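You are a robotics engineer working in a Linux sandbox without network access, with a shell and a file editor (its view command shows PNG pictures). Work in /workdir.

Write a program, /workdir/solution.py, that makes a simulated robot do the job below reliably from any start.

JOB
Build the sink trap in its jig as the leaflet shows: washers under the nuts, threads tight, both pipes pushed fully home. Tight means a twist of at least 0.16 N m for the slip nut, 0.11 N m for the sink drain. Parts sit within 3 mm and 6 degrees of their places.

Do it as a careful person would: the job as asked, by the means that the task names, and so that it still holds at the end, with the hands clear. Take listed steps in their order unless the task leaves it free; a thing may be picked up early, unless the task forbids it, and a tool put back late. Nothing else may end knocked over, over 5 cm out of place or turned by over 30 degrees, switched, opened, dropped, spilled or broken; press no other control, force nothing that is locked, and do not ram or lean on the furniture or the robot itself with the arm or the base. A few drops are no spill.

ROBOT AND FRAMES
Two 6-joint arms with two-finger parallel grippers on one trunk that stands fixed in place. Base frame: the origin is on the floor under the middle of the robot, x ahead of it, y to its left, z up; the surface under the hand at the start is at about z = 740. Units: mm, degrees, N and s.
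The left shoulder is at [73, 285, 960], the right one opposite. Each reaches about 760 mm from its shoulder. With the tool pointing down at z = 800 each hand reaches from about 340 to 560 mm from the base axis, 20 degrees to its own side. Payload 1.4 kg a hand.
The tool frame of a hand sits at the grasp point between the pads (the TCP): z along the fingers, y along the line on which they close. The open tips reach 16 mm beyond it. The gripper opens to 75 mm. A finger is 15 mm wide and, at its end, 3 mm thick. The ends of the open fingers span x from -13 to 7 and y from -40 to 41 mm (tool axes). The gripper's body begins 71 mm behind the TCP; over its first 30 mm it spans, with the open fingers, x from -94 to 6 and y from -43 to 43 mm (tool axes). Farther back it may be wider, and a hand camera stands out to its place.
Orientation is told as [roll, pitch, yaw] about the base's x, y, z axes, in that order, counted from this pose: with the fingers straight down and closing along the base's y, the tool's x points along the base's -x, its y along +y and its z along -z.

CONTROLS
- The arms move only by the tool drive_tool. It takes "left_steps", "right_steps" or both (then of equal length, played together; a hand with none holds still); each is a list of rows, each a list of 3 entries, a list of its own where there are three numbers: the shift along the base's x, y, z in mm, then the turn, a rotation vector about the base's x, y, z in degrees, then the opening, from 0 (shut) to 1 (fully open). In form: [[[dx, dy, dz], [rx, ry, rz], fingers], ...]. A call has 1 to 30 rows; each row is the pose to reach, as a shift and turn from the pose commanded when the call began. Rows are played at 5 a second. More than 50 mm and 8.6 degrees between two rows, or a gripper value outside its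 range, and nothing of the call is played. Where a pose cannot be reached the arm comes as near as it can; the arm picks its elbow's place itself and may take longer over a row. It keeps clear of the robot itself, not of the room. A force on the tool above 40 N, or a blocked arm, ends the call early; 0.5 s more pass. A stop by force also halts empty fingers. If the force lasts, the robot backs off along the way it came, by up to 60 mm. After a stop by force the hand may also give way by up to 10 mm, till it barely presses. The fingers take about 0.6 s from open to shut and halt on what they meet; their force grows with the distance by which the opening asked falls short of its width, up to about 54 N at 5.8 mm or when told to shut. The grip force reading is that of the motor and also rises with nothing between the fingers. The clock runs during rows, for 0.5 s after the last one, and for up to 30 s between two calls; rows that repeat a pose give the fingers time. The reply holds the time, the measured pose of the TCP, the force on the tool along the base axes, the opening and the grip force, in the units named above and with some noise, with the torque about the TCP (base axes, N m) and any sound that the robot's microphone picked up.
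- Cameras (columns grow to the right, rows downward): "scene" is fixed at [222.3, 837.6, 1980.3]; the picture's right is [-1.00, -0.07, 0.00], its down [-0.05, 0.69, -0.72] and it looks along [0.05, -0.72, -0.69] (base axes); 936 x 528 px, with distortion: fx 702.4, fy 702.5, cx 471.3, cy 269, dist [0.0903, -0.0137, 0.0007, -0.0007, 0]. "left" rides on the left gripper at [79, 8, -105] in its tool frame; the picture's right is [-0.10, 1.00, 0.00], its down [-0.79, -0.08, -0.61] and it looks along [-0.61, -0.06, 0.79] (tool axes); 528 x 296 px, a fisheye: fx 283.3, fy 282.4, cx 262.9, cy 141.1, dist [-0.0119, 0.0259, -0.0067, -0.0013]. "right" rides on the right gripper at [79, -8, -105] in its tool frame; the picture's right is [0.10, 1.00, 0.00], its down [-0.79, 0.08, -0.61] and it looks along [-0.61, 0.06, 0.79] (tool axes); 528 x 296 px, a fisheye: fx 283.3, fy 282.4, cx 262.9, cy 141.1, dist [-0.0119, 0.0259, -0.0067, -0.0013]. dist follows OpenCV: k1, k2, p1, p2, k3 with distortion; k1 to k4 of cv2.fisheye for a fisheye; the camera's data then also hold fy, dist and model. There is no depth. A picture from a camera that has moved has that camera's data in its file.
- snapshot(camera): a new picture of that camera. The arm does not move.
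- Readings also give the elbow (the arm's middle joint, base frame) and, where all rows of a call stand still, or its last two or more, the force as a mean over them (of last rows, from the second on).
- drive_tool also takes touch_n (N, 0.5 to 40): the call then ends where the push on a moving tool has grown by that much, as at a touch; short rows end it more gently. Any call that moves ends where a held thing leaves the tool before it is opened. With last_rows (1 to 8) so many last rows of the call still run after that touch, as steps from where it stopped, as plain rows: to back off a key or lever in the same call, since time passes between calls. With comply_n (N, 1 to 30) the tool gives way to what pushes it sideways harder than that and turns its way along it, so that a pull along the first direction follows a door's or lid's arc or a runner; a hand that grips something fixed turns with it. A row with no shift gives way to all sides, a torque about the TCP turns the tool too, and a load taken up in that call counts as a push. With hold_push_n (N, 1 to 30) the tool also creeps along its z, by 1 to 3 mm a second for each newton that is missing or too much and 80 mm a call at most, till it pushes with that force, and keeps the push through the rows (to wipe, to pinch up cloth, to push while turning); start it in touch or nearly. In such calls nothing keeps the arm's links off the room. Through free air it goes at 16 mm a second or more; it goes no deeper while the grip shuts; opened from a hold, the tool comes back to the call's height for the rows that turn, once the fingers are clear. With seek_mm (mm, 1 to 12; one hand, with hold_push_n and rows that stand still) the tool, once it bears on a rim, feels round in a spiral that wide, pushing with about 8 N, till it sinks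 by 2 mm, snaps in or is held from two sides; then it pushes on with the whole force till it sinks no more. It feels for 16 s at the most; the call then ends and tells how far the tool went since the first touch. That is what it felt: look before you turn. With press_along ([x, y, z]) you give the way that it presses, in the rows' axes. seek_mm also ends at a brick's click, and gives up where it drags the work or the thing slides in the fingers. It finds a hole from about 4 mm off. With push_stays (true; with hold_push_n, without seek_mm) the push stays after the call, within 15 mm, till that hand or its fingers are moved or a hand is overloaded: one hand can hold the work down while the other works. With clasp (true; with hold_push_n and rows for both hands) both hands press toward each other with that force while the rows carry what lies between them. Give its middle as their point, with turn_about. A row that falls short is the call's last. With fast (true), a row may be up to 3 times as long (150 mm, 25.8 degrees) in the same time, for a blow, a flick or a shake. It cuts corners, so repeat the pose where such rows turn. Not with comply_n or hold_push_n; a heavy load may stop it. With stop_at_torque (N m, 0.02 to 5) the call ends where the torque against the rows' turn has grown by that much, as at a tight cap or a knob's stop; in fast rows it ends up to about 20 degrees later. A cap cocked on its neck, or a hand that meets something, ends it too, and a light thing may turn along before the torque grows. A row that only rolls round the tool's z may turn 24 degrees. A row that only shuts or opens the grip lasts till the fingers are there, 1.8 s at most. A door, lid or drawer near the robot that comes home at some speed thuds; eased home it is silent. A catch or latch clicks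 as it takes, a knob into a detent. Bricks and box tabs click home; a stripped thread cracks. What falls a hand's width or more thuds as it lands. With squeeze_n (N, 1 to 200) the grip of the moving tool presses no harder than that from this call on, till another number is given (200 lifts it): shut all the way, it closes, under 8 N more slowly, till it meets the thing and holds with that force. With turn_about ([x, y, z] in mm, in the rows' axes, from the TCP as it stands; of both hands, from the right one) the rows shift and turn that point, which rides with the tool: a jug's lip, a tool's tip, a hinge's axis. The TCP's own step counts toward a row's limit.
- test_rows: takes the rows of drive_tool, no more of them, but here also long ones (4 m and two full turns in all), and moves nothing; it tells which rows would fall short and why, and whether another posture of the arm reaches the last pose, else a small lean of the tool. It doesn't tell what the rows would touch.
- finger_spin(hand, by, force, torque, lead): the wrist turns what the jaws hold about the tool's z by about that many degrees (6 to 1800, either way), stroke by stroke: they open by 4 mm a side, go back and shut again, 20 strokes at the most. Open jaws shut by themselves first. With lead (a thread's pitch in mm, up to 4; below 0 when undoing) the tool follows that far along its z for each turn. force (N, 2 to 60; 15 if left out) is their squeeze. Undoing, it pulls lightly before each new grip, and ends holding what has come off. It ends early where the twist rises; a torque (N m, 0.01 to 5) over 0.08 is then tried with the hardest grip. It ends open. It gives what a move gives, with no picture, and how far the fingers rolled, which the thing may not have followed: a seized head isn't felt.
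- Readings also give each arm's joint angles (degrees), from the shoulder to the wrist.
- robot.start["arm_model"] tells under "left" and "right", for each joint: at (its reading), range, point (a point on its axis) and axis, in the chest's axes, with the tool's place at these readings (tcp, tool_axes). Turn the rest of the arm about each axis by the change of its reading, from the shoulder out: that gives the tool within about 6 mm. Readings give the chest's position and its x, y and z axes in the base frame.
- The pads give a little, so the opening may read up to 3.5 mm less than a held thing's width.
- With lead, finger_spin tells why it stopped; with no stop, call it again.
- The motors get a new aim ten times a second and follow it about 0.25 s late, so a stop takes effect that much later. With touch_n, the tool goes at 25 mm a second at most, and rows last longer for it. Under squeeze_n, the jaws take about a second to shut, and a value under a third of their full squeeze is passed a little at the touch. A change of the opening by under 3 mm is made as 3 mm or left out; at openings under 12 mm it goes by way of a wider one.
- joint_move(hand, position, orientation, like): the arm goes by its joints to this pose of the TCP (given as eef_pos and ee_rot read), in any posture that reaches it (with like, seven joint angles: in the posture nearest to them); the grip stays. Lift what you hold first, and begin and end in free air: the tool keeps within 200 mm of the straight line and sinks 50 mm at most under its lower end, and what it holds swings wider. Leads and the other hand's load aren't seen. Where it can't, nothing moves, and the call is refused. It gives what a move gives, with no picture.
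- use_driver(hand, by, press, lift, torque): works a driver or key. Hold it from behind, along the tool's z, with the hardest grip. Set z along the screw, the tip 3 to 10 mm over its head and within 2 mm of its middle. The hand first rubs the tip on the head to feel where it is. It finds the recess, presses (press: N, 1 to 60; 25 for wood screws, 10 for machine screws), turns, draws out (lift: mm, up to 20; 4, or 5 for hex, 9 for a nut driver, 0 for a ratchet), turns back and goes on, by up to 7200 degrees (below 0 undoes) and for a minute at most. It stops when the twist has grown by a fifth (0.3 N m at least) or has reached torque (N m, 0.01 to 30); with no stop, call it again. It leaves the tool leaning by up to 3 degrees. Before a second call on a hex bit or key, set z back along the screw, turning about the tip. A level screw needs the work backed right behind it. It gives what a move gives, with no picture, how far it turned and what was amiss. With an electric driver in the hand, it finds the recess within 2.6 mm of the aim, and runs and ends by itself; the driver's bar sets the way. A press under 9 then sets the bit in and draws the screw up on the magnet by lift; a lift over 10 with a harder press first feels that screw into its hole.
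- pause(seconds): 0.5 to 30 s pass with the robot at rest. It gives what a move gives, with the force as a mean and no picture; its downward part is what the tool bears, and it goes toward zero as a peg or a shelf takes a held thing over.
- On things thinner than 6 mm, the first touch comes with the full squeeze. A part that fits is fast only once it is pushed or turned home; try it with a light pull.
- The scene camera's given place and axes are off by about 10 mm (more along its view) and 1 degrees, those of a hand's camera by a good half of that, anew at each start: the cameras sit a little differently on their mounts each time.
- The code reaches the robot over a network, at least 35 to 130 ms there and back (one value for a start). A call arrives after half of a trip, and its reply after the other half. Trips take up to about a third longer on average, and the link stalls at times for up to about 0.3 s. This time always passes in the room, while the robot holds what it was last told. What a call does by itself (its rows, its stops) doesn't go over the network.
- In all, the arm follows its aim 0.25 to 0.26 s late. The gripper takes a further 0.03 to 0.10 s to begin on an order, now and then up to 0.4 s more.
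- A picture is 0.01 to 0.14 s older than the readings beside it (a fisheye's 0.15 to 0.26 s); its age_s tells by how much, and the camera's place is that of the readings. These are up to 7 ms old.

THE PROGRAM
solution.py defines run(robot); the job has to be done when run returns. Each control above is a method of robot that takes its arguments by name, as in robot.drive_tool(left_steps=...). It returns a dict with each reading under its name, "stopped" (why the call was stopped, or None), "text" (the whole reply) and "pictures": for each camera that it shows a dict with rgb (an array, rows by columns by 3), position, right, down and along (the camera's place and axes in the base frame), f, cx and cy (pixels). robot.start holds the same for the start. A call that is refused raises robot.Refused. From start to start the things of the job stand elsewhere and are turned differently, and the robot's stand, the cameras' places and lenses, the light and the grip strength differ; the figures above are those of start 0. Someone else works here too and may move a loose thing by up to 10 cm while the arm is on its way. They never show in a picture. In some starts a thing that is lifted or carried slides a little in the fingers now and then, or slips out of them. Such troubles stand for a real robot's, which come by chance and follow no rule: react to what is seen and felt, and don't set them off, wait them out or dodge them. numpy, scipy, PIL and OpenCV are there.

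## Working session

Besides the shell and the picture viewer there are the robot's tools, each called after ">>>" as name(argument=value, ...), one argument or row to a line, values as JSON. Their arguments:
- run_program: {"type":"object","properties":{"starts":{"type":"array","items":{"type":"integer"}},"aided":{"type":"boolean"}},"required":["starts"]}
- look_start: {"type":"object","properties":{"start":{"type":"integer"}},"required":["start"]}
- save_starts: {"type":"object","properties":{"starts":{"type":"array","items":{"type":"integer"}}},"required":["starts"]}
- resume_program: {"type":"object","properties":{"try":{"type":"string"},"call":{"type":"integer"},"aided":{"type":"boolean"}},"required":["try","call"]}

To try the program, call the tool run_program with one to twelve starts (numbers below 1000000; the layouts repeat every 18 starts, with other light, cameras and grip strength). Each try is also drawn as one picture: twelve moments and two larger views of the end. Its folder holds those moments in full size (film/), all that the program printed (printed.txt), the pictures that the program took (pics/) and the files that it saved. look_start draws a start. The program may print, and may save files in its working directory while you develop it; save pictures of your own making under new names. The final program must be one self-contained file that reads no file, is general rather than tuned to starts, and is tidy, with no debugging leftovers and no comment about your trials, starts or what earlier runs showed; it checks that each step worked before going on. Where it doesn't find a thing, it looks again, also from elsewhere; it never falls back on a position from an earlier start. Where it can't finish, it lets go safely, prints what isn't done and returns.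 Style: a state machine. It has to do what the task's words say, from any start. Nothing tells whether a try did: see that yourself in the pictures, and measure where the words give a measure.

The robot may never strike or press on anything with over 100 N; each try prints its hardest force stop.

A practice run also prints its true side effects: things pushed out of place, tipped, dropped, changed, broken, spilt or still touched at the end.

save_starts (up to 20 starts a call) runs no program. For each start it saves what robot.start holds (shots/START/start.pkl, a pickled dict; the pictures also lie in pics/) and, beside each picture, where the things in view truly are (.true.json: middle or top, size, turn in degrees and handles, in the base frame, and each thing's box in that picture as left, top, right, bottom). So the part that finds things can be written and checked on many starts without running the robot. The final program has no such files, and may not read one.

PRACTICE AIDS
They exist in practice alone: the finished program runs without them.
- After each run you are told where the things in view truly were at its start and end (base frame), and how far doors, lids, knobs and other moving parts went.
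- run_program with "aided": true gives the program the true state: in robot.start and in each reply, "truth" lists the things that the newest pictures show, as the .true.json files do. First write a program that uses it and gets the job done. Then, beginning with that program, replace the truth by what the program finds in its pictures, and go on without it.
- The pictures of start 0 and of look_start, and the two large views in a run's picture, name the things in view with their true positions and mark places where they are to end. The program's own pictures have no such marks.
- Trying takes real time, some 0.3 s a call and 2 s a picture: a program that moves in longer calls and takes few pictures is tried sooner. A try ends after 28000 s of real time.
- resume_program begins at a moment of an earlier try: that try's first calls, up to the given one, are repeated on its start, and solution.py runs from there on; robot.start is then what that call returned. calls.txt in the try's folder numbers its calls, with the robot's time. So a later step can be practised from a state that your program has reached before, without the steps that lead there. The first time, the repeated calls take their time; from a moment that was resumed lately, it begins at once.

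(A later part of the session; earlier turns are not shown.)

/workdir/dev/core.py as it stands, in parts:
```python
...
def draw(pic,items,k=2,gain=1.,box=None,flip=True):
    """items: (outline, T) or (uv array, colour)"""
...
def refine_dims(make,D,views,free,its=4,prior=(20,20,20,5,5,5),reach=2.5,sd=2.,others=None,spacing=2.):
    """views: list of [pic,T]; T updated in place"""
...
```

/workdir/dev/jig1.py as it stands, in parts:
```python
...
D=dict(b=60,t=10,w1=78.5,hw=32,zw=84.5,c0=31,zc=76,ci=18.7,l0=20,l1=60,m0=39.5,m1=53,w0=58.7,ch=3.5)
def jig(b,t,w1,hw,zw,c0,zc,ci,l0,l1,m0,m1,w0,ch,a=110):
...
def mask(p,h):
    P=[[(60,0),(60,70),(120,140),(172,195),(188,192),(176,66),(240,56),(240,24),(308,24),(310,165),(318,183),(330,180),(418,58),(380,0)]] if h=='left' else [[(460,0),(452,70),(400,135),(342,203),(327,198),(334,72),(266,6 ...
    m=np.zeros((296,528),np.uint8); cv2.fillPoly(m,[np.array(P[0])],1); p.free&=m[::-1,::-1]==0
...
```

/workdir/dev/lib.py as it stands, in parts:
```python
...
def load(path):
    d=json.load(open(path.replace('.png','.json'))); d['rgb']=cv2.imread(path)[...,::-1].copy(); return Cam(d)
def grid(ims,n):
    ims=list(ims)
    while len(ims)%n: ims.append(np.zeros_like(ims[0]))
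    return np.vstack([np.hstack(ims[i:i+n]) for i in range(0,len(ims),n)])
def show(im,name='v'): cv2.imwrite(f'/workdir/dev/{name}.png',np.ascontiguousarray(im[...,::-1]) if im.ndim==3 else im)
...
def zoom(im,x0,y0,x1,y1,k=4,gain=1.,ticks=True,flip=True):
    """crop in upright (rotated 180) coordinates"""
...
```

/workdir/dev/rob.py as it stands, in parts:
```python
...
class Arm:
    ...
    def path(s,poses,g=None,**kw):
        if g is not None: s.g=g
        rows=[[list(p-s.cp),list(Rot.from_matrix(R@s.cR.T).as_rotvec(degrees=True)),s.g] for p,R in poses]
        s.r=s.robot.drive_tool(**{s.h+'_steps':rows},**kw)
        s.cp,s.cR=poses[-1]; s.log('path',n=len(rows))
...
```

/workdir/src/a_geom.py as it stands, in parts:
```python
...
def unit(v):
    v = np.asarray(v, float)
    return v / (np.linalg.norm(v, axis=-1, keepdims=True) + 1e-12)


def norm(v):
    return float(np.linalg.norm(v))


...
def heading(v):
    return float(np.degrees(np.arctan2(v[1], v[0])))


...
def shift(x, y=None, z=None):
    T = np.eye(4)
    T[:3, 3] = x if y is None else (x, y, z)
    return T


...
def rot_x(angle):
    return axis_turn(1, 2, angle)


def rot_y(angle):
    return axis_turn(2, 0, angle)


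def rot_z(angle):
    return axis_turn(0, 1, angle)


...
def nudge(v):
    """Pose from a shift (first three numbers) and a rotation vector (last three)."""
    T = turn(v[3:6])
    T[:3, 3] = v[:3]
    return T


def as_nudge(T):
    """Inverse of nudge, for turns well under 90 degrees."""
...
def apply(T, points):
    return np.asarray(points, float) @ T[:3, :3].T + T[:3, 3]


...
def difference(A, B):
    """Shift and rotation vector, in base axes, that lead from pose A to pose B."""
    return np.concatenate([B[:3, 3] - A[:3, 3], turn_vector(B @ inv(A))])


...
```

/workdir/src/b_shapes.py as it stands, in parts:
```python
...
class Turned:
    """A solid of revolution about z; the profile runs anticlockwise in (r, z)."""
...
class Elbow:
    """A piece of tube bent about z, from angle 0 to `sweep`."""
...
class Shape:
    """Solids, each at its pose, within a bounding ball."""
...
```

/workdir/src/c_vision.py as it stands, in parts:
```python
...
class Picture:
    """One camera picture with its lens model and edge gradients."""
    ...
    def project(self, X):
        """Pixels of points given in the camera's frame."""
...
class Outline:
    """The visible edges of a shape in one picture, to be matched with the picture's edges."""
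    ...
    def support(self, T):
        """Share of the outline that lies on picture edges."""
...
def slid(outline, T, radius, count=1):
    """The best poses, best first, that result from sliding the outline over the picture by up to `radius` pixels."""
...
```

View /workdir/dev/v.png

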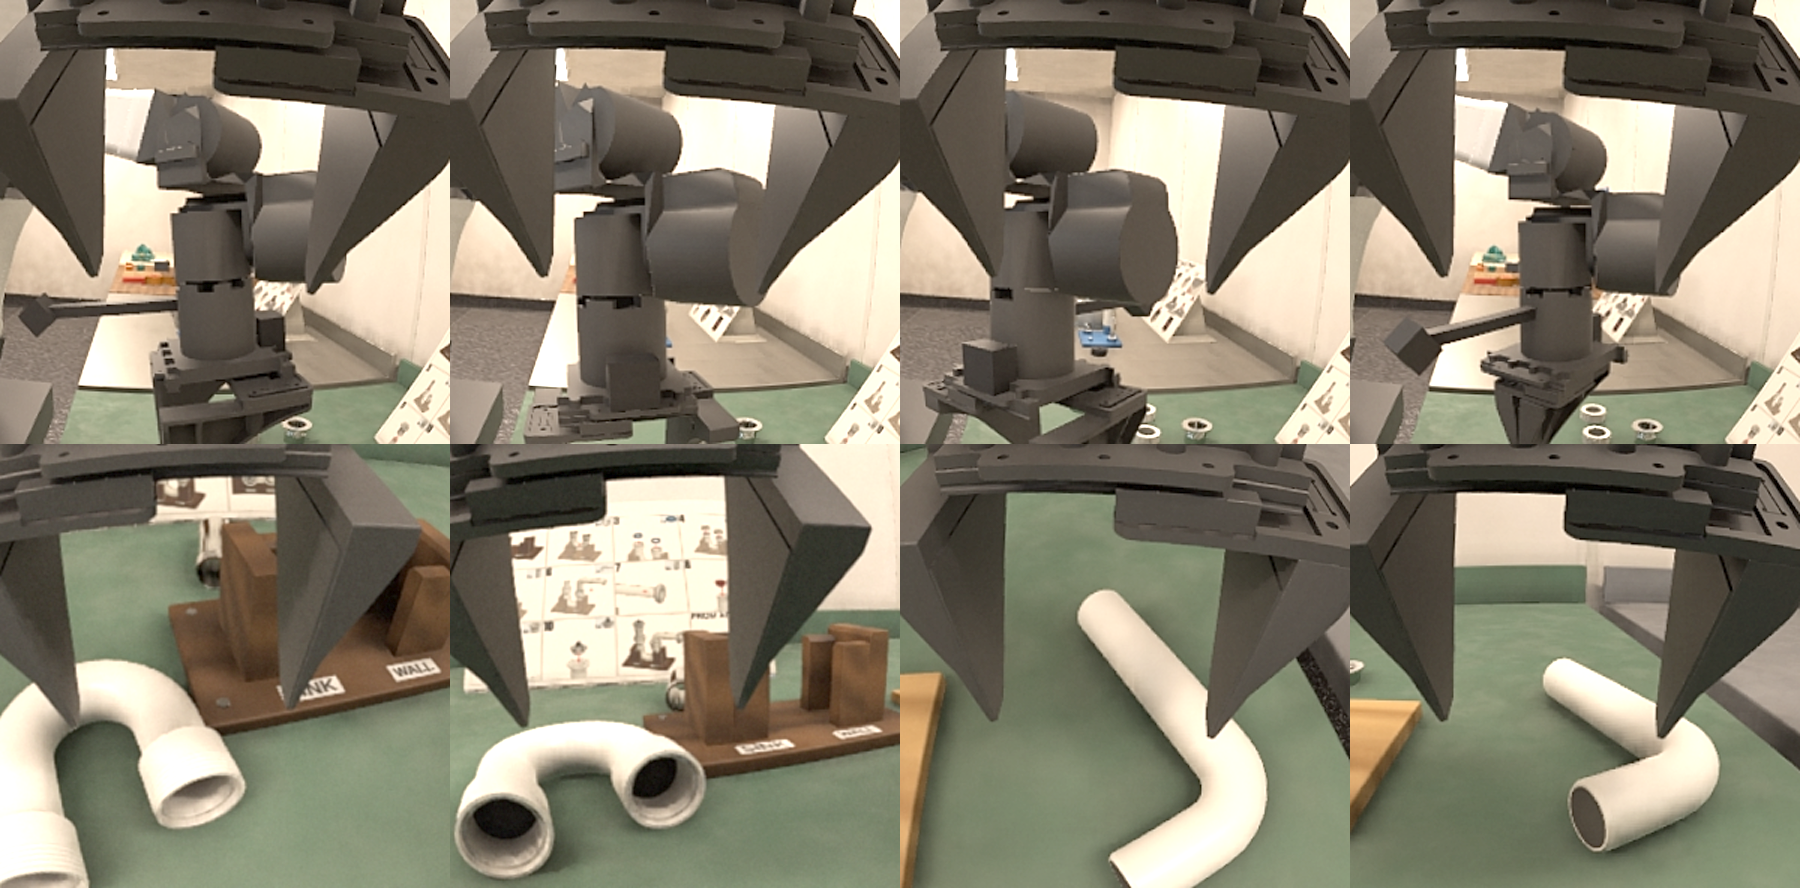

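```bash
cd /workdir/dev; python3 -c "
from core import *
L=pickle.load(open('../runs/007_start4/log.pkl','rb'))
S=[l for l in L if l['kind']=='snap']
print([S[i]['r'][S[i]['h']+'_gripper_width'] for i in (22,23,24,25,26,49,50,51,52,53)])
o=[zoom(S[i]['pic']['rgb'],60,0,460,210,2.25,2.2) for i in (22,49,25,52)]
show(grid(o,2))
"
```

```text
[75.0, 56.0, 38.0, 19.0, 0.0, 75.0, 56.0, 38.0, 19.0, 0.0]
```

View /workdir/dev/v.png

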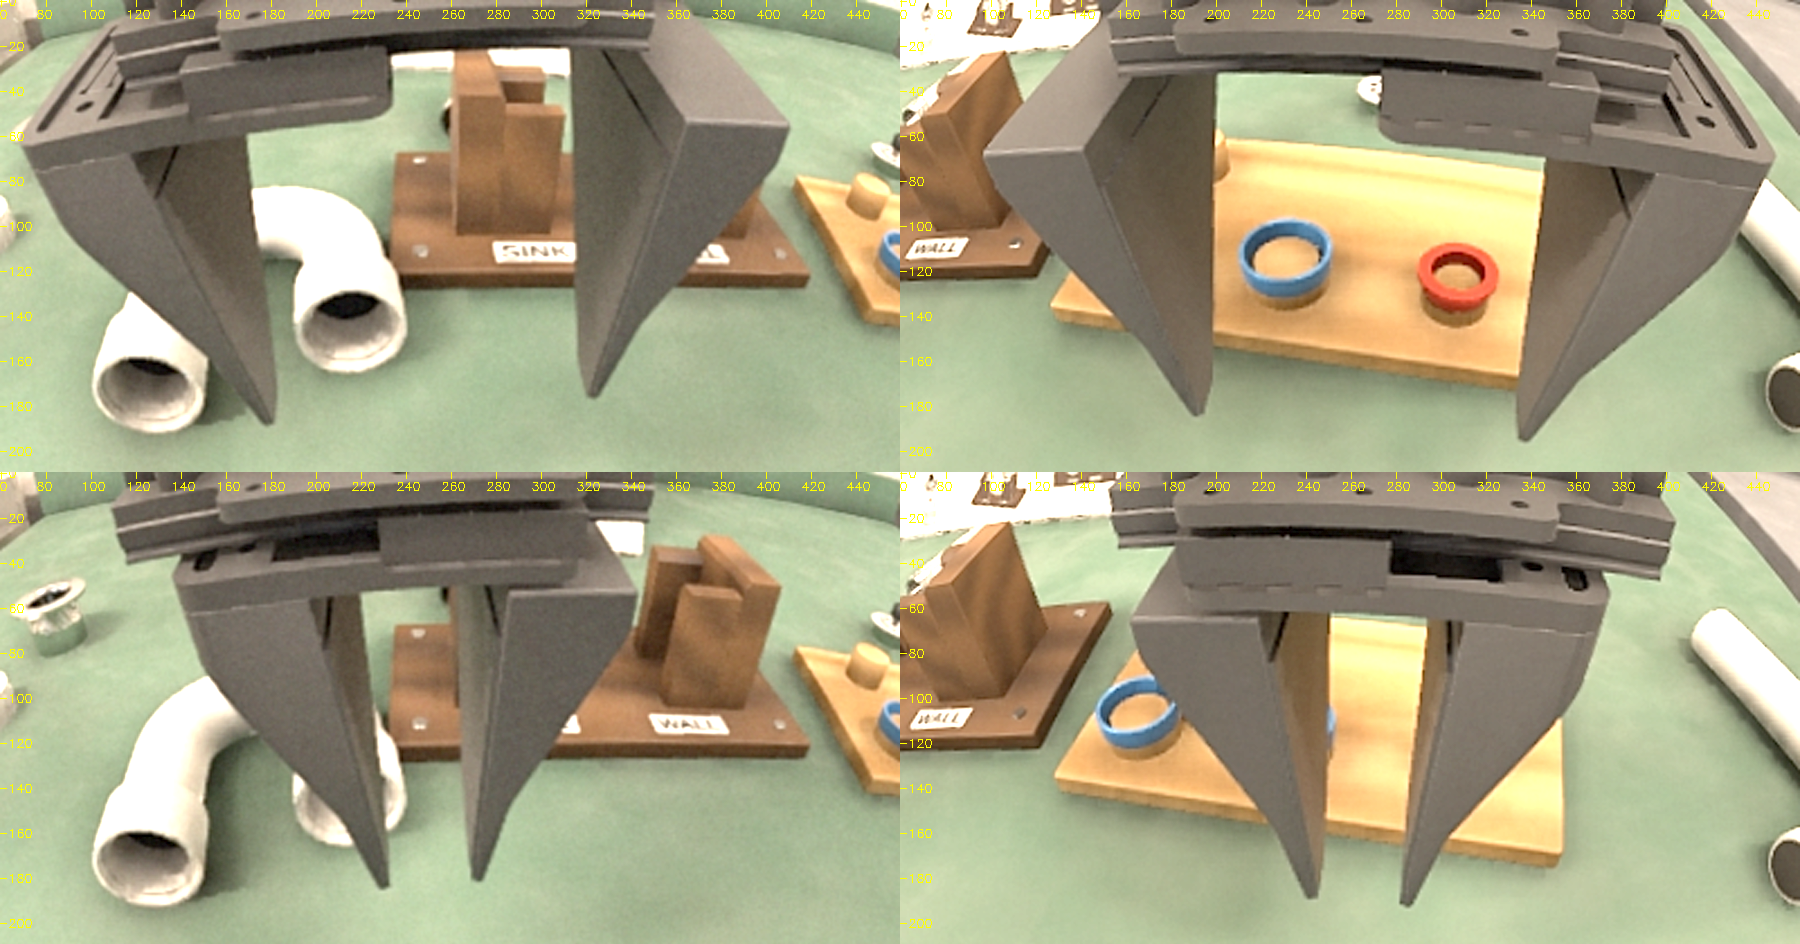

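```bash
cd /workdir/src; cat > e_kin.py <<'E'


# ---------------------------------------------------------------- arm kinematics and calibration

TOOL_DOWN = np.diag([-1.0, 1.0, -1.0, 1.0])
JOINT_LOW = np.array([-148.0, -88.0, 20.0, -88.0, 2.0, -118.0])
JOINT_HIGH = np.array([173.0, 118.0, 175.0, 88.0, 178.0, 118.0])
WRIST_TO_TCP = np.array([44.0, 0.0, 166.3])
UPPER_ARM, FOREARM, WRIST_LINK = 264.0, np.array([-60.0, 0.0, 245.0]), 74.0
DEAD_BAND = np.array([0.25, 1.25, 0.85, 0.7, 0.7, 0.5])


class Kinematics:
    """One arm's links. side is +1 for the right arm and -1 for its mirror image, the left one."""

    def __init__(self, side):
        self.side = side
        self.base = np.array([60.0, -300.0 * side, 960.0])

    def frames(self, q):
        s = self.side
        F = [shift(self.base) @ rot_z(s * q[0])]
        for link in (shift(20, 0, 0) @ rot_y(q[1]), shift(0, 0, UPPER_ARM) @ rot_y(q[2]), shift(FOREARM) @ rot_y(q[3]),
                     shift(0, 0, WRIST_LINK) @ rot_x(s * (q[4] - 90)), rot_z(s * q[5]), shift(WRIST_TO_TCP)):
            F.append(F[-1] @ link)
        return F

    def tool(self, q):
        return self.frames(q)[-1]

    def axes(self, F):
        s = self.side
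        return np.array([s * F[0][:3, 2], F[1][:3, 1], F[2][:3, 1], F[3][:3, 1], s * F[4][:3, 0], s * F[5][:3, 2]])

    def jacobian(self, q, point=None):
        """Shift of a point of the tool (mm) and turn of the tool (degrees) for each degree of each joint."""
        F = self.frames(q)
        axes = self.axes(F)
        levers = (F[-1][:3, 3] if point is None else point) - np.array([f[:3, 3] for f in F[:6]])
        return np.hstack([np.radians(np.cross(axes, levers)), axes]).T

    def gravity(self, q):
        """Rough torque of the arm's weight on each joint, N m."""
        F = self.frames(q)
        masses = ((1, 1.3, (0, 0, 132)), (2, 1.0, (-50, 0, 130)), (3, 0.45, (0, 0, 55)), (5, 1.0, (10, 0, 60)))
        torque = np.zeros(6)
        for j, axis in enumerate(self.axes(F)):
            moment = sum(m * (apply(F[k], middle) - F[j][:3, 3]) for k, m, middle in masses if k >= j)
            torque[j] = 9.81e-3 * (axis[1] * moment[0] - axis[0] * moment[1])
        return torque

    def joints(self, T):
        """Joint angles for a tool pose; a pose too far away gives a stretched elbow, beyond its range."""
        s = self.side
        wrist = T[:3, 3] - T[:3, :3] @ WRIST_TO_TCP - self.base
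        azimuth = heading(wrist)
        M = rot_z(-azimuth) @ T
        sway = np.degrees(np.arcsin(np.clip(-M[1, 2], -1, 1)))
        pitch = (np.degrees(np.arctan2(M[0, 2], M[2, 2])) + 60) % 360 - 60
        roll = np.degrees(np.arctan2(M[1, 0], M[1, 1]))
        r = np.hypot(wrist[0], wrist[1]) - 20 - WRIST_LINK * np.sin(np.radians(pitch))
        z = wrist[2] - WRIST_LINK * np.cos(np.radians(pitch))
        a, b = UPPER_ARM, norm(FOREARM)
        cosine = (r * r + z * z - a * a - b * b) / (2 * a * b)
        bend = np.arccos(np.clip(cosine, -1, 1))
        shoulder = np.degrees(np.arctan2(r, z) - np.arctan2(b * np.sin(bend), a + b * np.cos(bend)))
        elbow = np.degrees(bend + np.arctan2(-FOREARM[0], FOREARM[2])) - 100 * max(cosine - 1, 0)
        return np.array([s * azimuth, shoulder, elbow, pitch - shoulder - elbow, 90 + s * sway, s * roll])


def joint_margin(q):
    return float(min((q - JOINT_LOW).min(), (JOINT_HIGH - q).min()))


class ArmErrors:
    """How one arm differs from its readings: joint offsets, sag, gear play, and the camera's seat on the hand."""
    SPREAD = np.array([3.0] * 6 + [0.001, 0.08, 0.12, 0.5, 0.5, 0.001] + [0.08] * 6 + [5, 5, 8, 0.7, 0.7, 0.7])

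    def __init__(self, nominal_seat):
        self.nominal_seat = nominal_seat
        self.x = np.zeros(len(self.SPREAD))

    @staticmethod
    def bends(x, gravity, lean):
        return x[:6] + x[6:12] * (gravity - [0, 9, 5, 0, 0, 0]) - (0.06 + x[12:18]) * lean

    def seat(self, x=None):
        return self.nominal_seat @ nudge((self.x if x is None else x)[18:])
E
cd ../dev; cat > cal7.py <<'E'
from jig1 import *
D.update({'b': 60, 't': 10.1, 'w1': 78.2, 'hw': 32, 'zw': 85.8, 'c0': 31.15, 'zc': 76.5, 'ci': 17.9, 'l0': 19.8, 'l1': 60.6, 'm0': 38.1, 'm1': 53, 'w0': 58.1, 'ch': 2.9})
L7=pickle.load(open('../runs/007_start4/log.pkl','rb')); S7=[l for l in L7 if l['kind']=='snap']
K={'left':Kinematics(-1),'right':Kinematics(1)}
def told(l):
    T=np.eye(4);T[:3,:3]=l['R'];T[:3,3]=l['p'];return T
Ts=pickle.load(open('jigT2.pkl','rb')); obs=[(l,T) for l,T in zip(S,Ts)]
E={h:ArmErrors(inv(told(l))@Picture(l['pic']).told) for h,l in(('left',S[0]),('right',S[-1]))}
def qq(l): return K[l['h']].joints(told(l))
def tool(l,x=None,lean=True):
    h=l['h']; x=E[h].x if x is None else x
    if 'G' not in l: l['Q']=qq(l); l['G']=K[h].gravity(l['Q'])
    return K[h].tool(l['Q']+ArmErrors.bends(x,l['G'],np.clip((l['cq']-l['q'])/DEAD_BAND*2,-1,1)*lean))
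def res(x,pr=False):
    W=shift(521+x[0],61+x[1],740+x[3])@rot_z(-92+x[2]); r=[]
    for l,T in obs:
        v=x[4:28] if l['h']=='left' else x[28:]
        r.append(difference(tool(l,v)@E[l['h']].seat(v),W@inv(T)))
    r=np.array(r)
    if pr: return r
    return np.concatenate([(r/[.5,.5,.5,.1,.1,.1]).ravel(),x[4:]/np.tile(ArmErrors.SPREAD,2),[x[3]/.3]])
if os.path.exists('cal7.pkl'): x=pickle.load(open('cal7.pkl','rb'))
else:
    x=least_squares(res,np.zeros(52)).x; pickle.dump(x,open('cal7.pkl','wb')); print(res(x,True).std(0),x[:4],x[4:].reshape(-1,6))
E['left'].x=x[4:28];E['right'].x=x[28:]; W=shift(521+x[0],61+x[1],740+x[3])@rot_z(-92+x[2])
def pic(l):
    p=Picture(l['pic']); p.pose=tool(l,lean=l['h']=='right' or not any(l is k for k in S7[18:27]))@E[l['h']].seat(); return p
if __name__=='__main__':
    J=jig(**D)
    for l in S7:
        if l['tag']=='jig':
            p=pic(l); mask(p,l['h']); U=inv(p.pose)@W; o=Outline(p,J,U); x,_=fit(lambda x:[U@nudge(x)],[o],[20,20,20,5,5,5],(6,3,2)); print(x,o.support(U@nudge(x)))
    # finger vertices: (left open, left 19), (right open, right 19)
    def tri(h,obs,side):
        p=Picture(S7[22 if h=='left' else 49]['pic']); M=E[h].seat()
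        def f(P): return np.concatenate([p.project(apply(inv(M),P+[0,side*w/2,0]))-[527-(((u%900)+.5)/2.25-.5+60),295-(((v%472)+.5)/2.25-.5)] for w,(u,v) in zip((75,19),obs)])
        s=least_squares(f,np.zeros(3)); return s.x,np.abs(s.fun).max().round(1)
    for n,a,b in (('tipin',(276,421),(389,886)),('tipout',(267,425),(381,889)),('kink',(182,325),(335,815)),('shoulder',(68,232),(205,672)),('baseout',(33,178),(188,615)),('basein',(134,153),(308,600)),('slider',(392,108),(578,583)),('slidertop',(390,45),(585,510)),('outtop',(22,145),(174,575))):
        print('L y+',n,tri('left',(a,b),1))
    for n,a,b in (('tipin',(589,397),(473,880)),('tipout',(597,398),(481,881)),('kink',(641,322),(513,803)),('shoulder',(781,156),(637,622)),('baseout',(790,126),(637,590)),('basein',(686,121),(510,588)),('padback',(579,368),(464,850))):
        print('L y-',n,tri('left',(a,b),-1))
    for n,a,b in (('tipin',(1521,438),(1404,905)),('tipout',(1530,441),(1412,906)),('kink',(1578,375),(1449,836)),('shoulder',(1724,257),(1578,698)),('baseout',(1762,188),(1592,633)),('basein',(1658,173),(1465,622))):
        print('R y-',n,tri('right',(a,b),-1))
    for n,a,b in (('tipin',(1204,414),(1317,897)),('tipout',(1196,415),(1309,898)),('shoulder',(993,185),(1138,650)),('baseout',(983,152),(1133,617)),('basein',(1083,151),(1259,620)),('padback',(1213,379),(1324,868))):
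        print('R y+',n,tri('right',(a,b),1))
E
python3 cal7.py
```

```text
[0.35 0.49 0.54 0.08 0.08 0.11] [-0.15  1.42  0.21 -0.14] [[ 1.49 -0.41  0.16 -4.2   0.41  2.5 ]
 [ 0.    0.1  -0.1   0.68  0.51 -0.  ]
 [ 0.04 -0.03 -0.05 -0.03 -0.02 -0.06]
 [-9.2  -1.11 -9.92 -0.14  0.3   0.56]
 [-2.3   0.07  0.33 -0.16 -1.22  1.02]
 [-0.    0.08 -0.1   0.56  0.14  0.  ]
 [ 0.1   0.05 -0.01 -0.03  0.04  0.03]
 [ 1.05  3.56 -7.36  0.23 -0.33 -0.24]]
[ 1.32  0.34 -1.11 -0.11 -0.04 -0.13] 0.9110576923076923
[-0.34 -0.    0.03 -0.08  0.13 -0.06] 0.926056338028169
[-0.29 -0.06 -0.51 -0.1   0.04  0.1 ] 0.9265536723163842
[-0.25 -0.56 -0.41 -0.05  0.03  0.06] 0.9111111111111111
[-1.01  1.06  1.18  0.14 -0.    0.15] 0.9066666666666666
[-2.02  0.61  0.4  -0.01  0.17  0.42] 0.9065606361829026
[-0.13  0.05 -0.84 -0.03  0.02  0.  ] 0.9740484429065744
[ 0.41  0.15  0.49  0.   -0.12  0.03] 0.9178082191780822
[ 0.09 -0.35  0.1   0.03 -0.13 -0.03] 0.9212598425196851
[-0.64 -0.09 -1.36 -0.07 -0.01  0.06] 0.9586206896551724
[ 1.3  -0.01 -0.67 -0.08 -0.16 -0.06] 0.9269949066213922
[ 0.62 -0.22  1.31  0.06 -0.07 -0.15] 0.92573402417962
L y+ tipin (array([ 4.28,  0.62, 18.17]), np.float64(0.4))
L y+ tipout (array([ 5.99,  2.45, 16.74]), np.float64(0.1))
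L y+ kink (array([ 15.14,   6.15, -27.95]), np.float64(7.2))
L y+ shoulder (array([  2.15,  25.9 , -47.79]), np.float64(2.3))
L y+ baseout (array([  8.01,  23.02, -63.69]), np.float64(1.1))
L y+ basein (array([  5.54,   5.25, -62.41]), np.float64(0.2))
L y+ slider (array([  4.  , -35.26, -62.39]), np.float64(2.7))
L y+ slidertop (array([  2.35, -35.68, -73.1 ]), np.float64(0.1))
L y+ outtop (array([  4.36,  24.74, -68.54]), np.float64(2.0))
L y- tipin (array([ 7.18, -0.36, 14.62]), np.float64(0.1))
L y- tipout (array([ 7.87, -2.16, 14.32]), np.float64(0.1))
L y- kink (array([ 4.9 , -8.75, -9.8 ]), np.float64(0.3))
L y- shoulder (array([  5.08, -26.97, -54.  ]), np.float64(0.9))
L y- baseout (array([  7.3 , -24.89, -61.74]), np.float64(0.7))
L y- basein (array([  6.8 ,  -5.34, -61.88]), np.float64(1.5))
L y- padback (array([ 0.19,  1.01, 12.07]), np.float64(0.1))
R y- tipin (array([ 5.84, -1.59, 16.51]), np.float64(0.8))
R y- tipout (array([ 7.11, -3.41, 14.97]), np.float64(0.4))
R y- kink (array([ 2.54, -9.28, -6.98]), np.float64(0.1))
R y- shoulder (array([  2.62, -26.25, -46.62]), np.float64(2.5))
R y- baseout (array([  7.88, -23.24, -64.61]), np.float64(0.4))
R y- basein (array([  8.51,  -5.25, -64.38]), np.float64(0.4))
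R y+ tipin (array([ 5.92,  0.08, 17.2 ]), np.float64(0.1))
R y+ tipout (array([ 6.69,  1.87, 16.75]), np.float64(0.2))
R y+ shoulder (array([  9.23,  23.95, -56.63]), np.float64(1.2))
R y+ baseout (array([  9.16,  23.22, -63.17]), np.float64(0.3))
R y+ basein (array([  8.65,   4.24, -62.31]), np.float64(0.7))
R y+ padback (array([-1.98, -0.73, 14.92]), np.float64(1.5))
```

```bash
cd /workdir/dev; cat > parts1.py <<'E'
from cal7 import *
import sys
def up(pr,rings): 
    pr=np.array(pr,float); z0,z1=pr[:,1].min(),pr[:,1].max()
    return Shape([Turned(pr,[pr[i] for i in rings])],(0,0,(z0+z1)/2),np.hypot(pr[:,0].max(),(z1-z0)/2)+1,.6)
def nut(R,H,ri,lip,R2): return up([(22,0),(R,0),(R,H-2),(R2,H),(ri,H),(ri,H-lip),(22,H-lip)],[1,3,4,5])
def drain(R,H,t,rb,ri,ri2,c): return up([(16.5,0),(rb,0),(rb,H-t),(R,H-t),(R,H),(ri2,H),(ri,H-c)],[1,3,4,5,6])
def flange(R,H,h1,r2,h2,rt,ri): return up([(ri,0),(R,0),(R,h1),(r2,h2),(rt,H),(ri,H)],[1,2,5])
def washer(R,H,rb,ri): return up([(ri,0),(rb,0),(R,H),(ri,H)],[1,2,3])
def gasket(R,H,t,rb,ri): return up([(ri,0),(rb,0),(rb,H-t),(R,H-t),(R,H),(ri,H)],[1,3,4,5])
def strainer(R,h,t,rb,rk,k0,H,rs): return up([(0,0),(rb,0),(rb,h-t),(R,h-t),(R,h),(rs,h),(rs,k0),(rk,k0),(rk,H-2),(rk-2,H),(0,H)],[1,4,7,9])
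def leg(r,L,R,s,ri,d): return Turned([(14,0),(r,0),(r,L-s-2),(R,L-s),(R,L),(ri,L),(ri,L-3),(16.2,L-3.1),(16.2,L-d),(14,L-d)],[(R,L-s),(R,L),(ri,L)])
def bend(r,L1,L2,R,s,ri,d,B):
    return Shape([(Elbow(B,r,180),shift(0,0,57.5)@rot_x(-90)),(leg(r,L1-57.5,R,s,ri,d),shift(-B,0,57.5)),(leg(r,L2-57.5,R,s,ri,d),shift(B,0,57.5))],(0,0,70),90)
def tube(r,ri,L): return Turned([(ri,0),(r,0),(r,L),(ri,L)],[(r,L),(ri,L)])
def arm(r,ri,B,H,Lx):
    return Shape([(tube(r,ri,H-B),shift(0,0,H-B)@rot_x(180)),(Elbow(B,r,90),shift(B,0,H-B)@rot_x(90)@rot_z(90)),(tube(r,ri,Lx-B),shift(B,0,H)@rot_y(90))],(70,0,50),105)
C=dict(nut=(nut,dict(R=25.5,H=20,ri=17,lip=3,R2=24.5),shift(515,454,740)),
drain=(drain,dict(R=29,H=39,t=2,rb=20,ri=16.5,ri2=19,c=2.5),shift(606,433,740)),
flange=(flange,dict(R=29,H=16,h1=6,r2=25.5,h2=12,rt=19,ri=16.5),shift(410,603,740)),
washer=(washer,dict(R=19,H=10,rb=18.5,ri=16.2),shift(438,-167,762)),
gasket=(gasket,dict(R=16,H=10,t=2.5,rb=13.5,ri=10.5),shift(428,-236,762)),
strainer=(strainer,dict(R=21,h=13,t=1.5,rb=15,rk=6,k0=21,H=34,rs=2.5),shift(606,-209,740)),
bend=(bend,dict(r=17.5,L1=130,L2=110,R=21.5,s=28,ri=19,d=25,B=40),shift(439,243,760)@rot_z(-82)@rot_x(87)@shift(0,0,-65)),
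arm=(arm,dict(r=16,ri=14,B=30,H=75,Lx=155),shift(462,-400,756)@rot_z(20)@rot_x(90)@shift(-69.5,0,-45.5)))
if __name__=='__main__':
  out=[]
  for name in sys.argv[1:]:
    make,d,T=C[name]; V=[]; sh=make(**d)
    for l in S7:
        if l['tag']==name:
            p=pic(l); mask(p,l['h']); U=inv(p.pose)@T; o=Outline(p,sh,U); U=slid(o,U,12)[0]
            for st in((8,5),(4,3)):
                o=Outline(p,sh,U); x,_=fit(lambda x:[U@nudge(x)],[o],[3,3,1,.3,.3,2],st); U=U@nudge(x)
            print(as_nudge(inv(T)@p.pose@U),end=' '); V.append([p,U])
    print(); print(name); d0=dict(d)
    import io,contextlib
    b=io.StringIO()
    with contextlib.redirect_stdout(b): refine_dims(make,d,V,[k for k in d if k not in('R',) or name=='bend' or name=='nut'],5,prior=(1,1,.1,.05,.05,1) if name not in('bend','arm') else (1,.1,1,.2,1,.1))
    print('\n'.join(b.getvalue().splitlines()[-2:])); sh=make(**d)
    for p,U in (V[0],V[2]): out.append(draw(p,[(Outline(p,sh,U),U)],4,1.3,(p.project(apply(U,sh.middle)),100,90)) if name not in('bend','arm') else draw(p,[(Outline(p,sh,U),U)],2,1.,(p.project(apply(U,sh.middle)),200,180)))
  show(grid(out,4))
E
python3 parts1.py nut drain flange washer gasket strainer bend arm
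```

```text
[11.92 -6.17  2.54 -0.58 -1.98 -1.17] [10.38 -6.62 -2.88 -1.32 -1.42 -1.23] [  8.28 -10.27   2.39  -0.32  -0.92  -1.75] [10.58 -7.84  4.84 -1.11 -1.94 -0.48] 
nut
support 0.430 rms 0.464 {'R': 24.7, 'H': 19.02, 'ri': 16.18, 'lip': 3.32, 'R2': 24.34}
sd {'R': 0.14, 'H': 0.23, 'ri': 0.1, 'lip': 0.24, 'R2': 0.1}
[ 8.31 -8.29  2.02 -0.62 -0.92 -2.  ] [ 4.71 -5.75  6.39 -1.32 -2.08 -0.5 ] [ 8.96 -5.96 -2.99 -1.   -0.66 -1.84] [ 6.61 -3.23  4.4   0.02 -1.68 -1.3 ] 
drain
support 0.269 rms 0.447 {'H': 38.92, 't': 1.49, 'rb': 19.61, 'ri': 16.32, 'ri2': 18.84, 'c': 2.94}
sd {'H': 0.22, 't': 0.19, 'rb': 0.27, 'ri': 0.2, 'ri2': 0.14, 'c': 0.22}
[10.32 -6.28  0.06 -1.03 -1.55 -1.14] [11.46  1.83 -0.34  0.23 -1.99 -1.37] [ 6.99 -5.34 -0.73 -0.8  -0.54 -1.88] [ 8.49 -2.87  7.32 -0.26 -2.36 -0.47] 
flange
support 0.258 rms 0.429 {'H': 16.42, 'h1': 6.53, 'r2': 26.06, 'h2': 12.6, 'rt': 17.4, 'ri': 16.27}
sd {'H': 0.25, 'h1': 0.34, 'r2': 0.96, 'h2': 1.57, 'rt': 1.62, 'ri': 0.15}
[ 3.3  -9.17 -1.07 -2.01 -0.14 -0.83] [ 3.13 -9.9  -3.82 -2.31 -0.39 -0.45] [  2.67 -11.18  -1.88  -1.11   0.15  -1.88] [ 0.52 -9.04  1.82 -1.52 -0.27 -1.31] 
washer
support 0.772 rms 0.379 {'H': 9.88, 'rb': 18.23, 'ri': 17.04}
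sd {'H': 0.19, 'rb': 0.13, 'ri': 0.06}
[ 0.44 -5.91 -0.47 -1.4   0.02 -0.63] [-1.88 -5.95 -3.62 -2.09  0.49 -0.16] [  0.55 -11.05  -1.93  -0.95   0.34  -1.6 ] [-1.74 -9.39  0.93 -1.6   0.22 -1.54] 
gasket
support 0.659 rms 0.375 {'H': 9.15, 't': 0.09, 'rb': 13.52, 'ri': 10.6}
sd {'H': 0.12, 't': 0.11, 'rb': 0.12, 'ri': 0.09}
[-1.63 -4.85 -3.05 -0.84  0.72 -1.04] [-3.56 -3.98 -0.85 -0.67  0.86 -1.05] [  2.53 -14.4   -5.77  -1.89   0.09  -1.33] [-1.15 -4.73 -3.16 -1.14  0.97 -0.81] 
strainer
support 0.420 rms 0.395 {'h': 15.18, 't': 0.9, 'rb': 12.76, 'rk': 6.13, 'k0': 22.69, 'H': 34.94, 'rs': 2.89}
sd {'h': 0.37, 't': 1.99, 'rb': 0.43, 'rk': 0.14, 'k0': 0.42, 'H': 0.4, 'rs': 0.26}
[12.79  3.89 -8.04  1.63 -1.31  2.15] [12.31  6.1  -7.65  1.72 -1.52  6.04] [14.18  1.14 -4.74  0.39 -1.88  0.8 ] [  7.2    3.03 -10.86   1.31   0.95   0.23] 
bend
support 0.698 rms 0.376 {'r': 17.25, 'L1': 130.62, 'L2': 107.94, 'R': 21.27, 's': 27.77, 'ri': 19.88, 'd': 25.89, 'B': 39.54}
sd {'r': 0.04, 'L1': 0.19, 'L2': 0.17, 'R': 0.05, 's': 0.15, 'ri': 0.09, 'd': 1.97, 'B': 0.06}
[-8.34 -4.6   7.28 -1.68 -2.06 -0.46] [-6.12 -4.04  7.89 -2.09 -1.38  1.05] [-8.94 -2.38  6.01 -0.73 -2.53 -0.77] [-7.31 -1.04  4.29 -0.76 -1.97 -0.23] 
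arm
support 0.930 rms 0.220 {'r': 15.95, 'ri': 14.57, 'B': 29.75, 'H': 74.85, 'Lx': 154.04}
sd {'r': 0.03, 'ri': 0.11, 'B': 0.27, 'H': 0.14, 'Lx': 0.35}
```

View /workdir/dev/v.png

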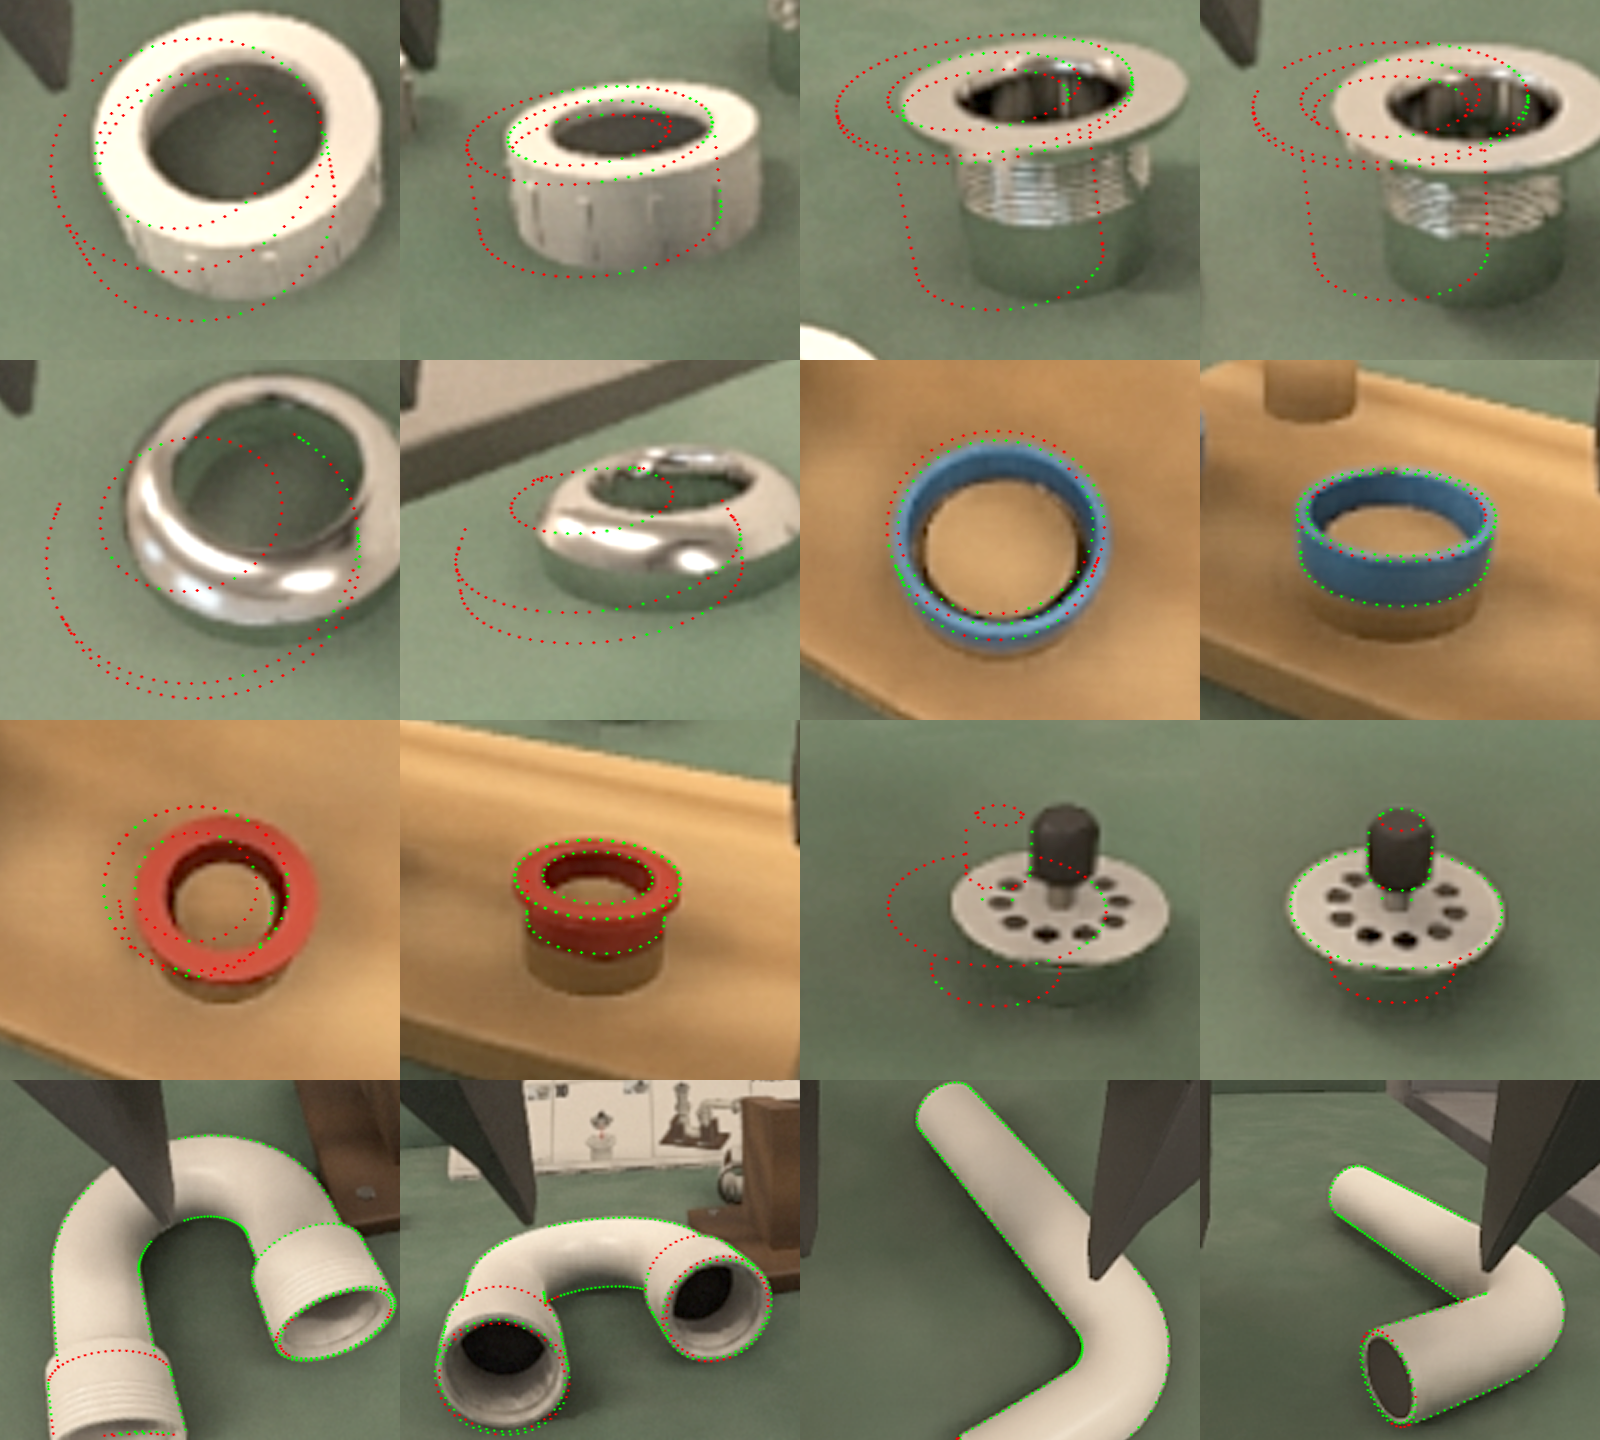

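```bash
cd /workdir/dev; python3 - <<'E'
import re
s=open('parts1.py').read()
s=s.replace("U=slid(o,U,12)[0]","U=slid(o,U,50)[0]").replace("print(as_nudge(inv(T)@p.pose@U),end=' ')","print(apply(p.pose@U,sh.middle)-apply(T,sh.middle),as_nudge(inv(T)@p.pose@U)[3:] if name in('bend','arm') else '',end=' ')")
s=s.replace("U=slid(o,U,50)[0]","U=slid(o,U,50)[0]; Tw=p.pose@U; ray=unit(apply(Tw,sh.middle)-p.pose[:3,3]); m=apply(Tw,sh.middle); m=m+ray*(apply(T,sh.middle)[2]-m[2])/ray[2]; U=inv(p.pose)@shift(m-apply(T,sh.middle))@T")
open('parts1.py','w').write(s)
E
python3 parts1.py nut drain flange washer gasket strainer bend arm
```

```text
[ 20.72 -14.05   0.92]  [ 21.29 -13.24   1.22]  [ 16.52 -15.8   -0.32]  [ 17.49 -10.31   0.31]  
nut
support 0.954 rms 0.222 {'R': 25.54, 'H': 19.5, 'ri': 16.85, 'lip': 3.42, 'R2': 25.46}
sd {'R': 0.08, 'H': 0.13, 'ri': 0.06, 'lip': 0.14, 'R2': 0.05}
[ 19.33 -15.98  -2.38]  [ 20.97 -14.21  -1.92]  [ 21.67 -17.91  -1.86]  [ 20.44 -14.6   -1.69]  
drain
support 0.888 rms 0.213 {'H': 38.88, 't': 0.14, 'rb': 19.9, 'ri': 18.2, 'ri2': 18.03, 'c': 3.04}
sd {'H': 0.12, 't': 0.26, 'rb': 0.1, 'ri': 0.25, 'ri2': 0.08, 'c': 0.21}
[25.85 -9.16 -1.18]  [24.19 -7.34 -1.16]  [ 24.59 -10.5   -1.39]  [24.19 -8.19 -1.45]  
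flange
support 0.627 rms 0.374 {'H': 15.7, 'h1': 6.75, 'r2': 25.23, 'h2': 11.69, 'rt': 21.93, 'ri': 17.32}
sd {'H': 0.13, 'h1': 0.23, 'r2': 1.16, 'h2': 1.51, 'rt': 0.6, 'ri': 0.07}
[  1.55 -10.88  -0.6 ]  [  2.8  -12.43  -0.51]  [  1.03 -11.56  -0.71]  [ 2.06 -9.86 -0.54]  
washer
support 0.822 rms 0.230 {'H': 9.43, 'rb': 18.07, 'ri': 16.52}
sd {'H': 0.18, 'rb': 0.12, 'ri': 0.06}
[ -0.59 -11.21  -1.  ]  [  0.29 -12.12  -1.08]  [ -1.08 -11.13  -0.97]  [ -0.26 -10.41  -0.76]  
gasket
support 0.914 rms 0.231 {'H': 9.5, 't': -0.06, 'rb': 12.99, 'ri': 10.62}
sd {'H': 0.2, 't': 0.34, 'rb': 0.17, 'ri': 0.06}
[ -1.06 -16.66  -0.49]  [ -0.31 -15.06  -1.23]  [ -0.89 -18.99  -0.97]  [ -0.98 -16.71  -0.99]  
strainer
support 0.833 rms 0.243 {'h': 12.3, 't': 2.03, 'rb': 16.79, 'rk': 6.34, 'k0': 20.5, 'H': 32.05, 'rs': 3.03}
sd {'h': 0.26, 't': 1.99, 'rb': 0.33, 'rk': 0.09, 'k0': 0.31, 'H': 0.27, 'rs': 0.19}
[14.54 -9.69 -0.82] [-0.08 -1.23  0.25] [15.25 -9.06 -1.04] [-0.02 -1.19  0.44] [ 11.   -10.5   -0.52] [-0.12 -0.4   0.2 ] [14.8  -8.76 -0.96] [-0.03 -1.22  0.59] 
bend
support 0.879 rms 0.332 {'r': 17.56, 'L1': 129.86, 'L2': 109.85, 'R': 21.56, 's': 28.09, 'ri': 20.35, 'd': 26.83, 'B': 40.02}
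sd {'r': 0.03, 'L1': 0.14, 'L2': 0.15, 'R': 0.04, 's': 0.11, 'ri': 0.08, 'd': 1.95, 'B': 0.05}
[ -6.74 -11.08   0.29] [-0.11 -0.7   1.93] [ -6.07 -11.87   1.94] [ 0.07 -0.88  3.65] [ -8.39 -10.12  -0.54] [ 0.   -0.45  0.47] [ -5.42 -10.09  -0.98] [-0.17 -0.49  0.73] 
arm
support 0.919 rms 0.282 {'r': 15.88, 'ri': 13.23, 'B': 29.49, 'H': 74.95, 'Lx': 152.96}
sd {'r': 0.03, 'ri': 0.09, 'B': 0.28, 'H': 0.15, 'Lx': 0.52}
```

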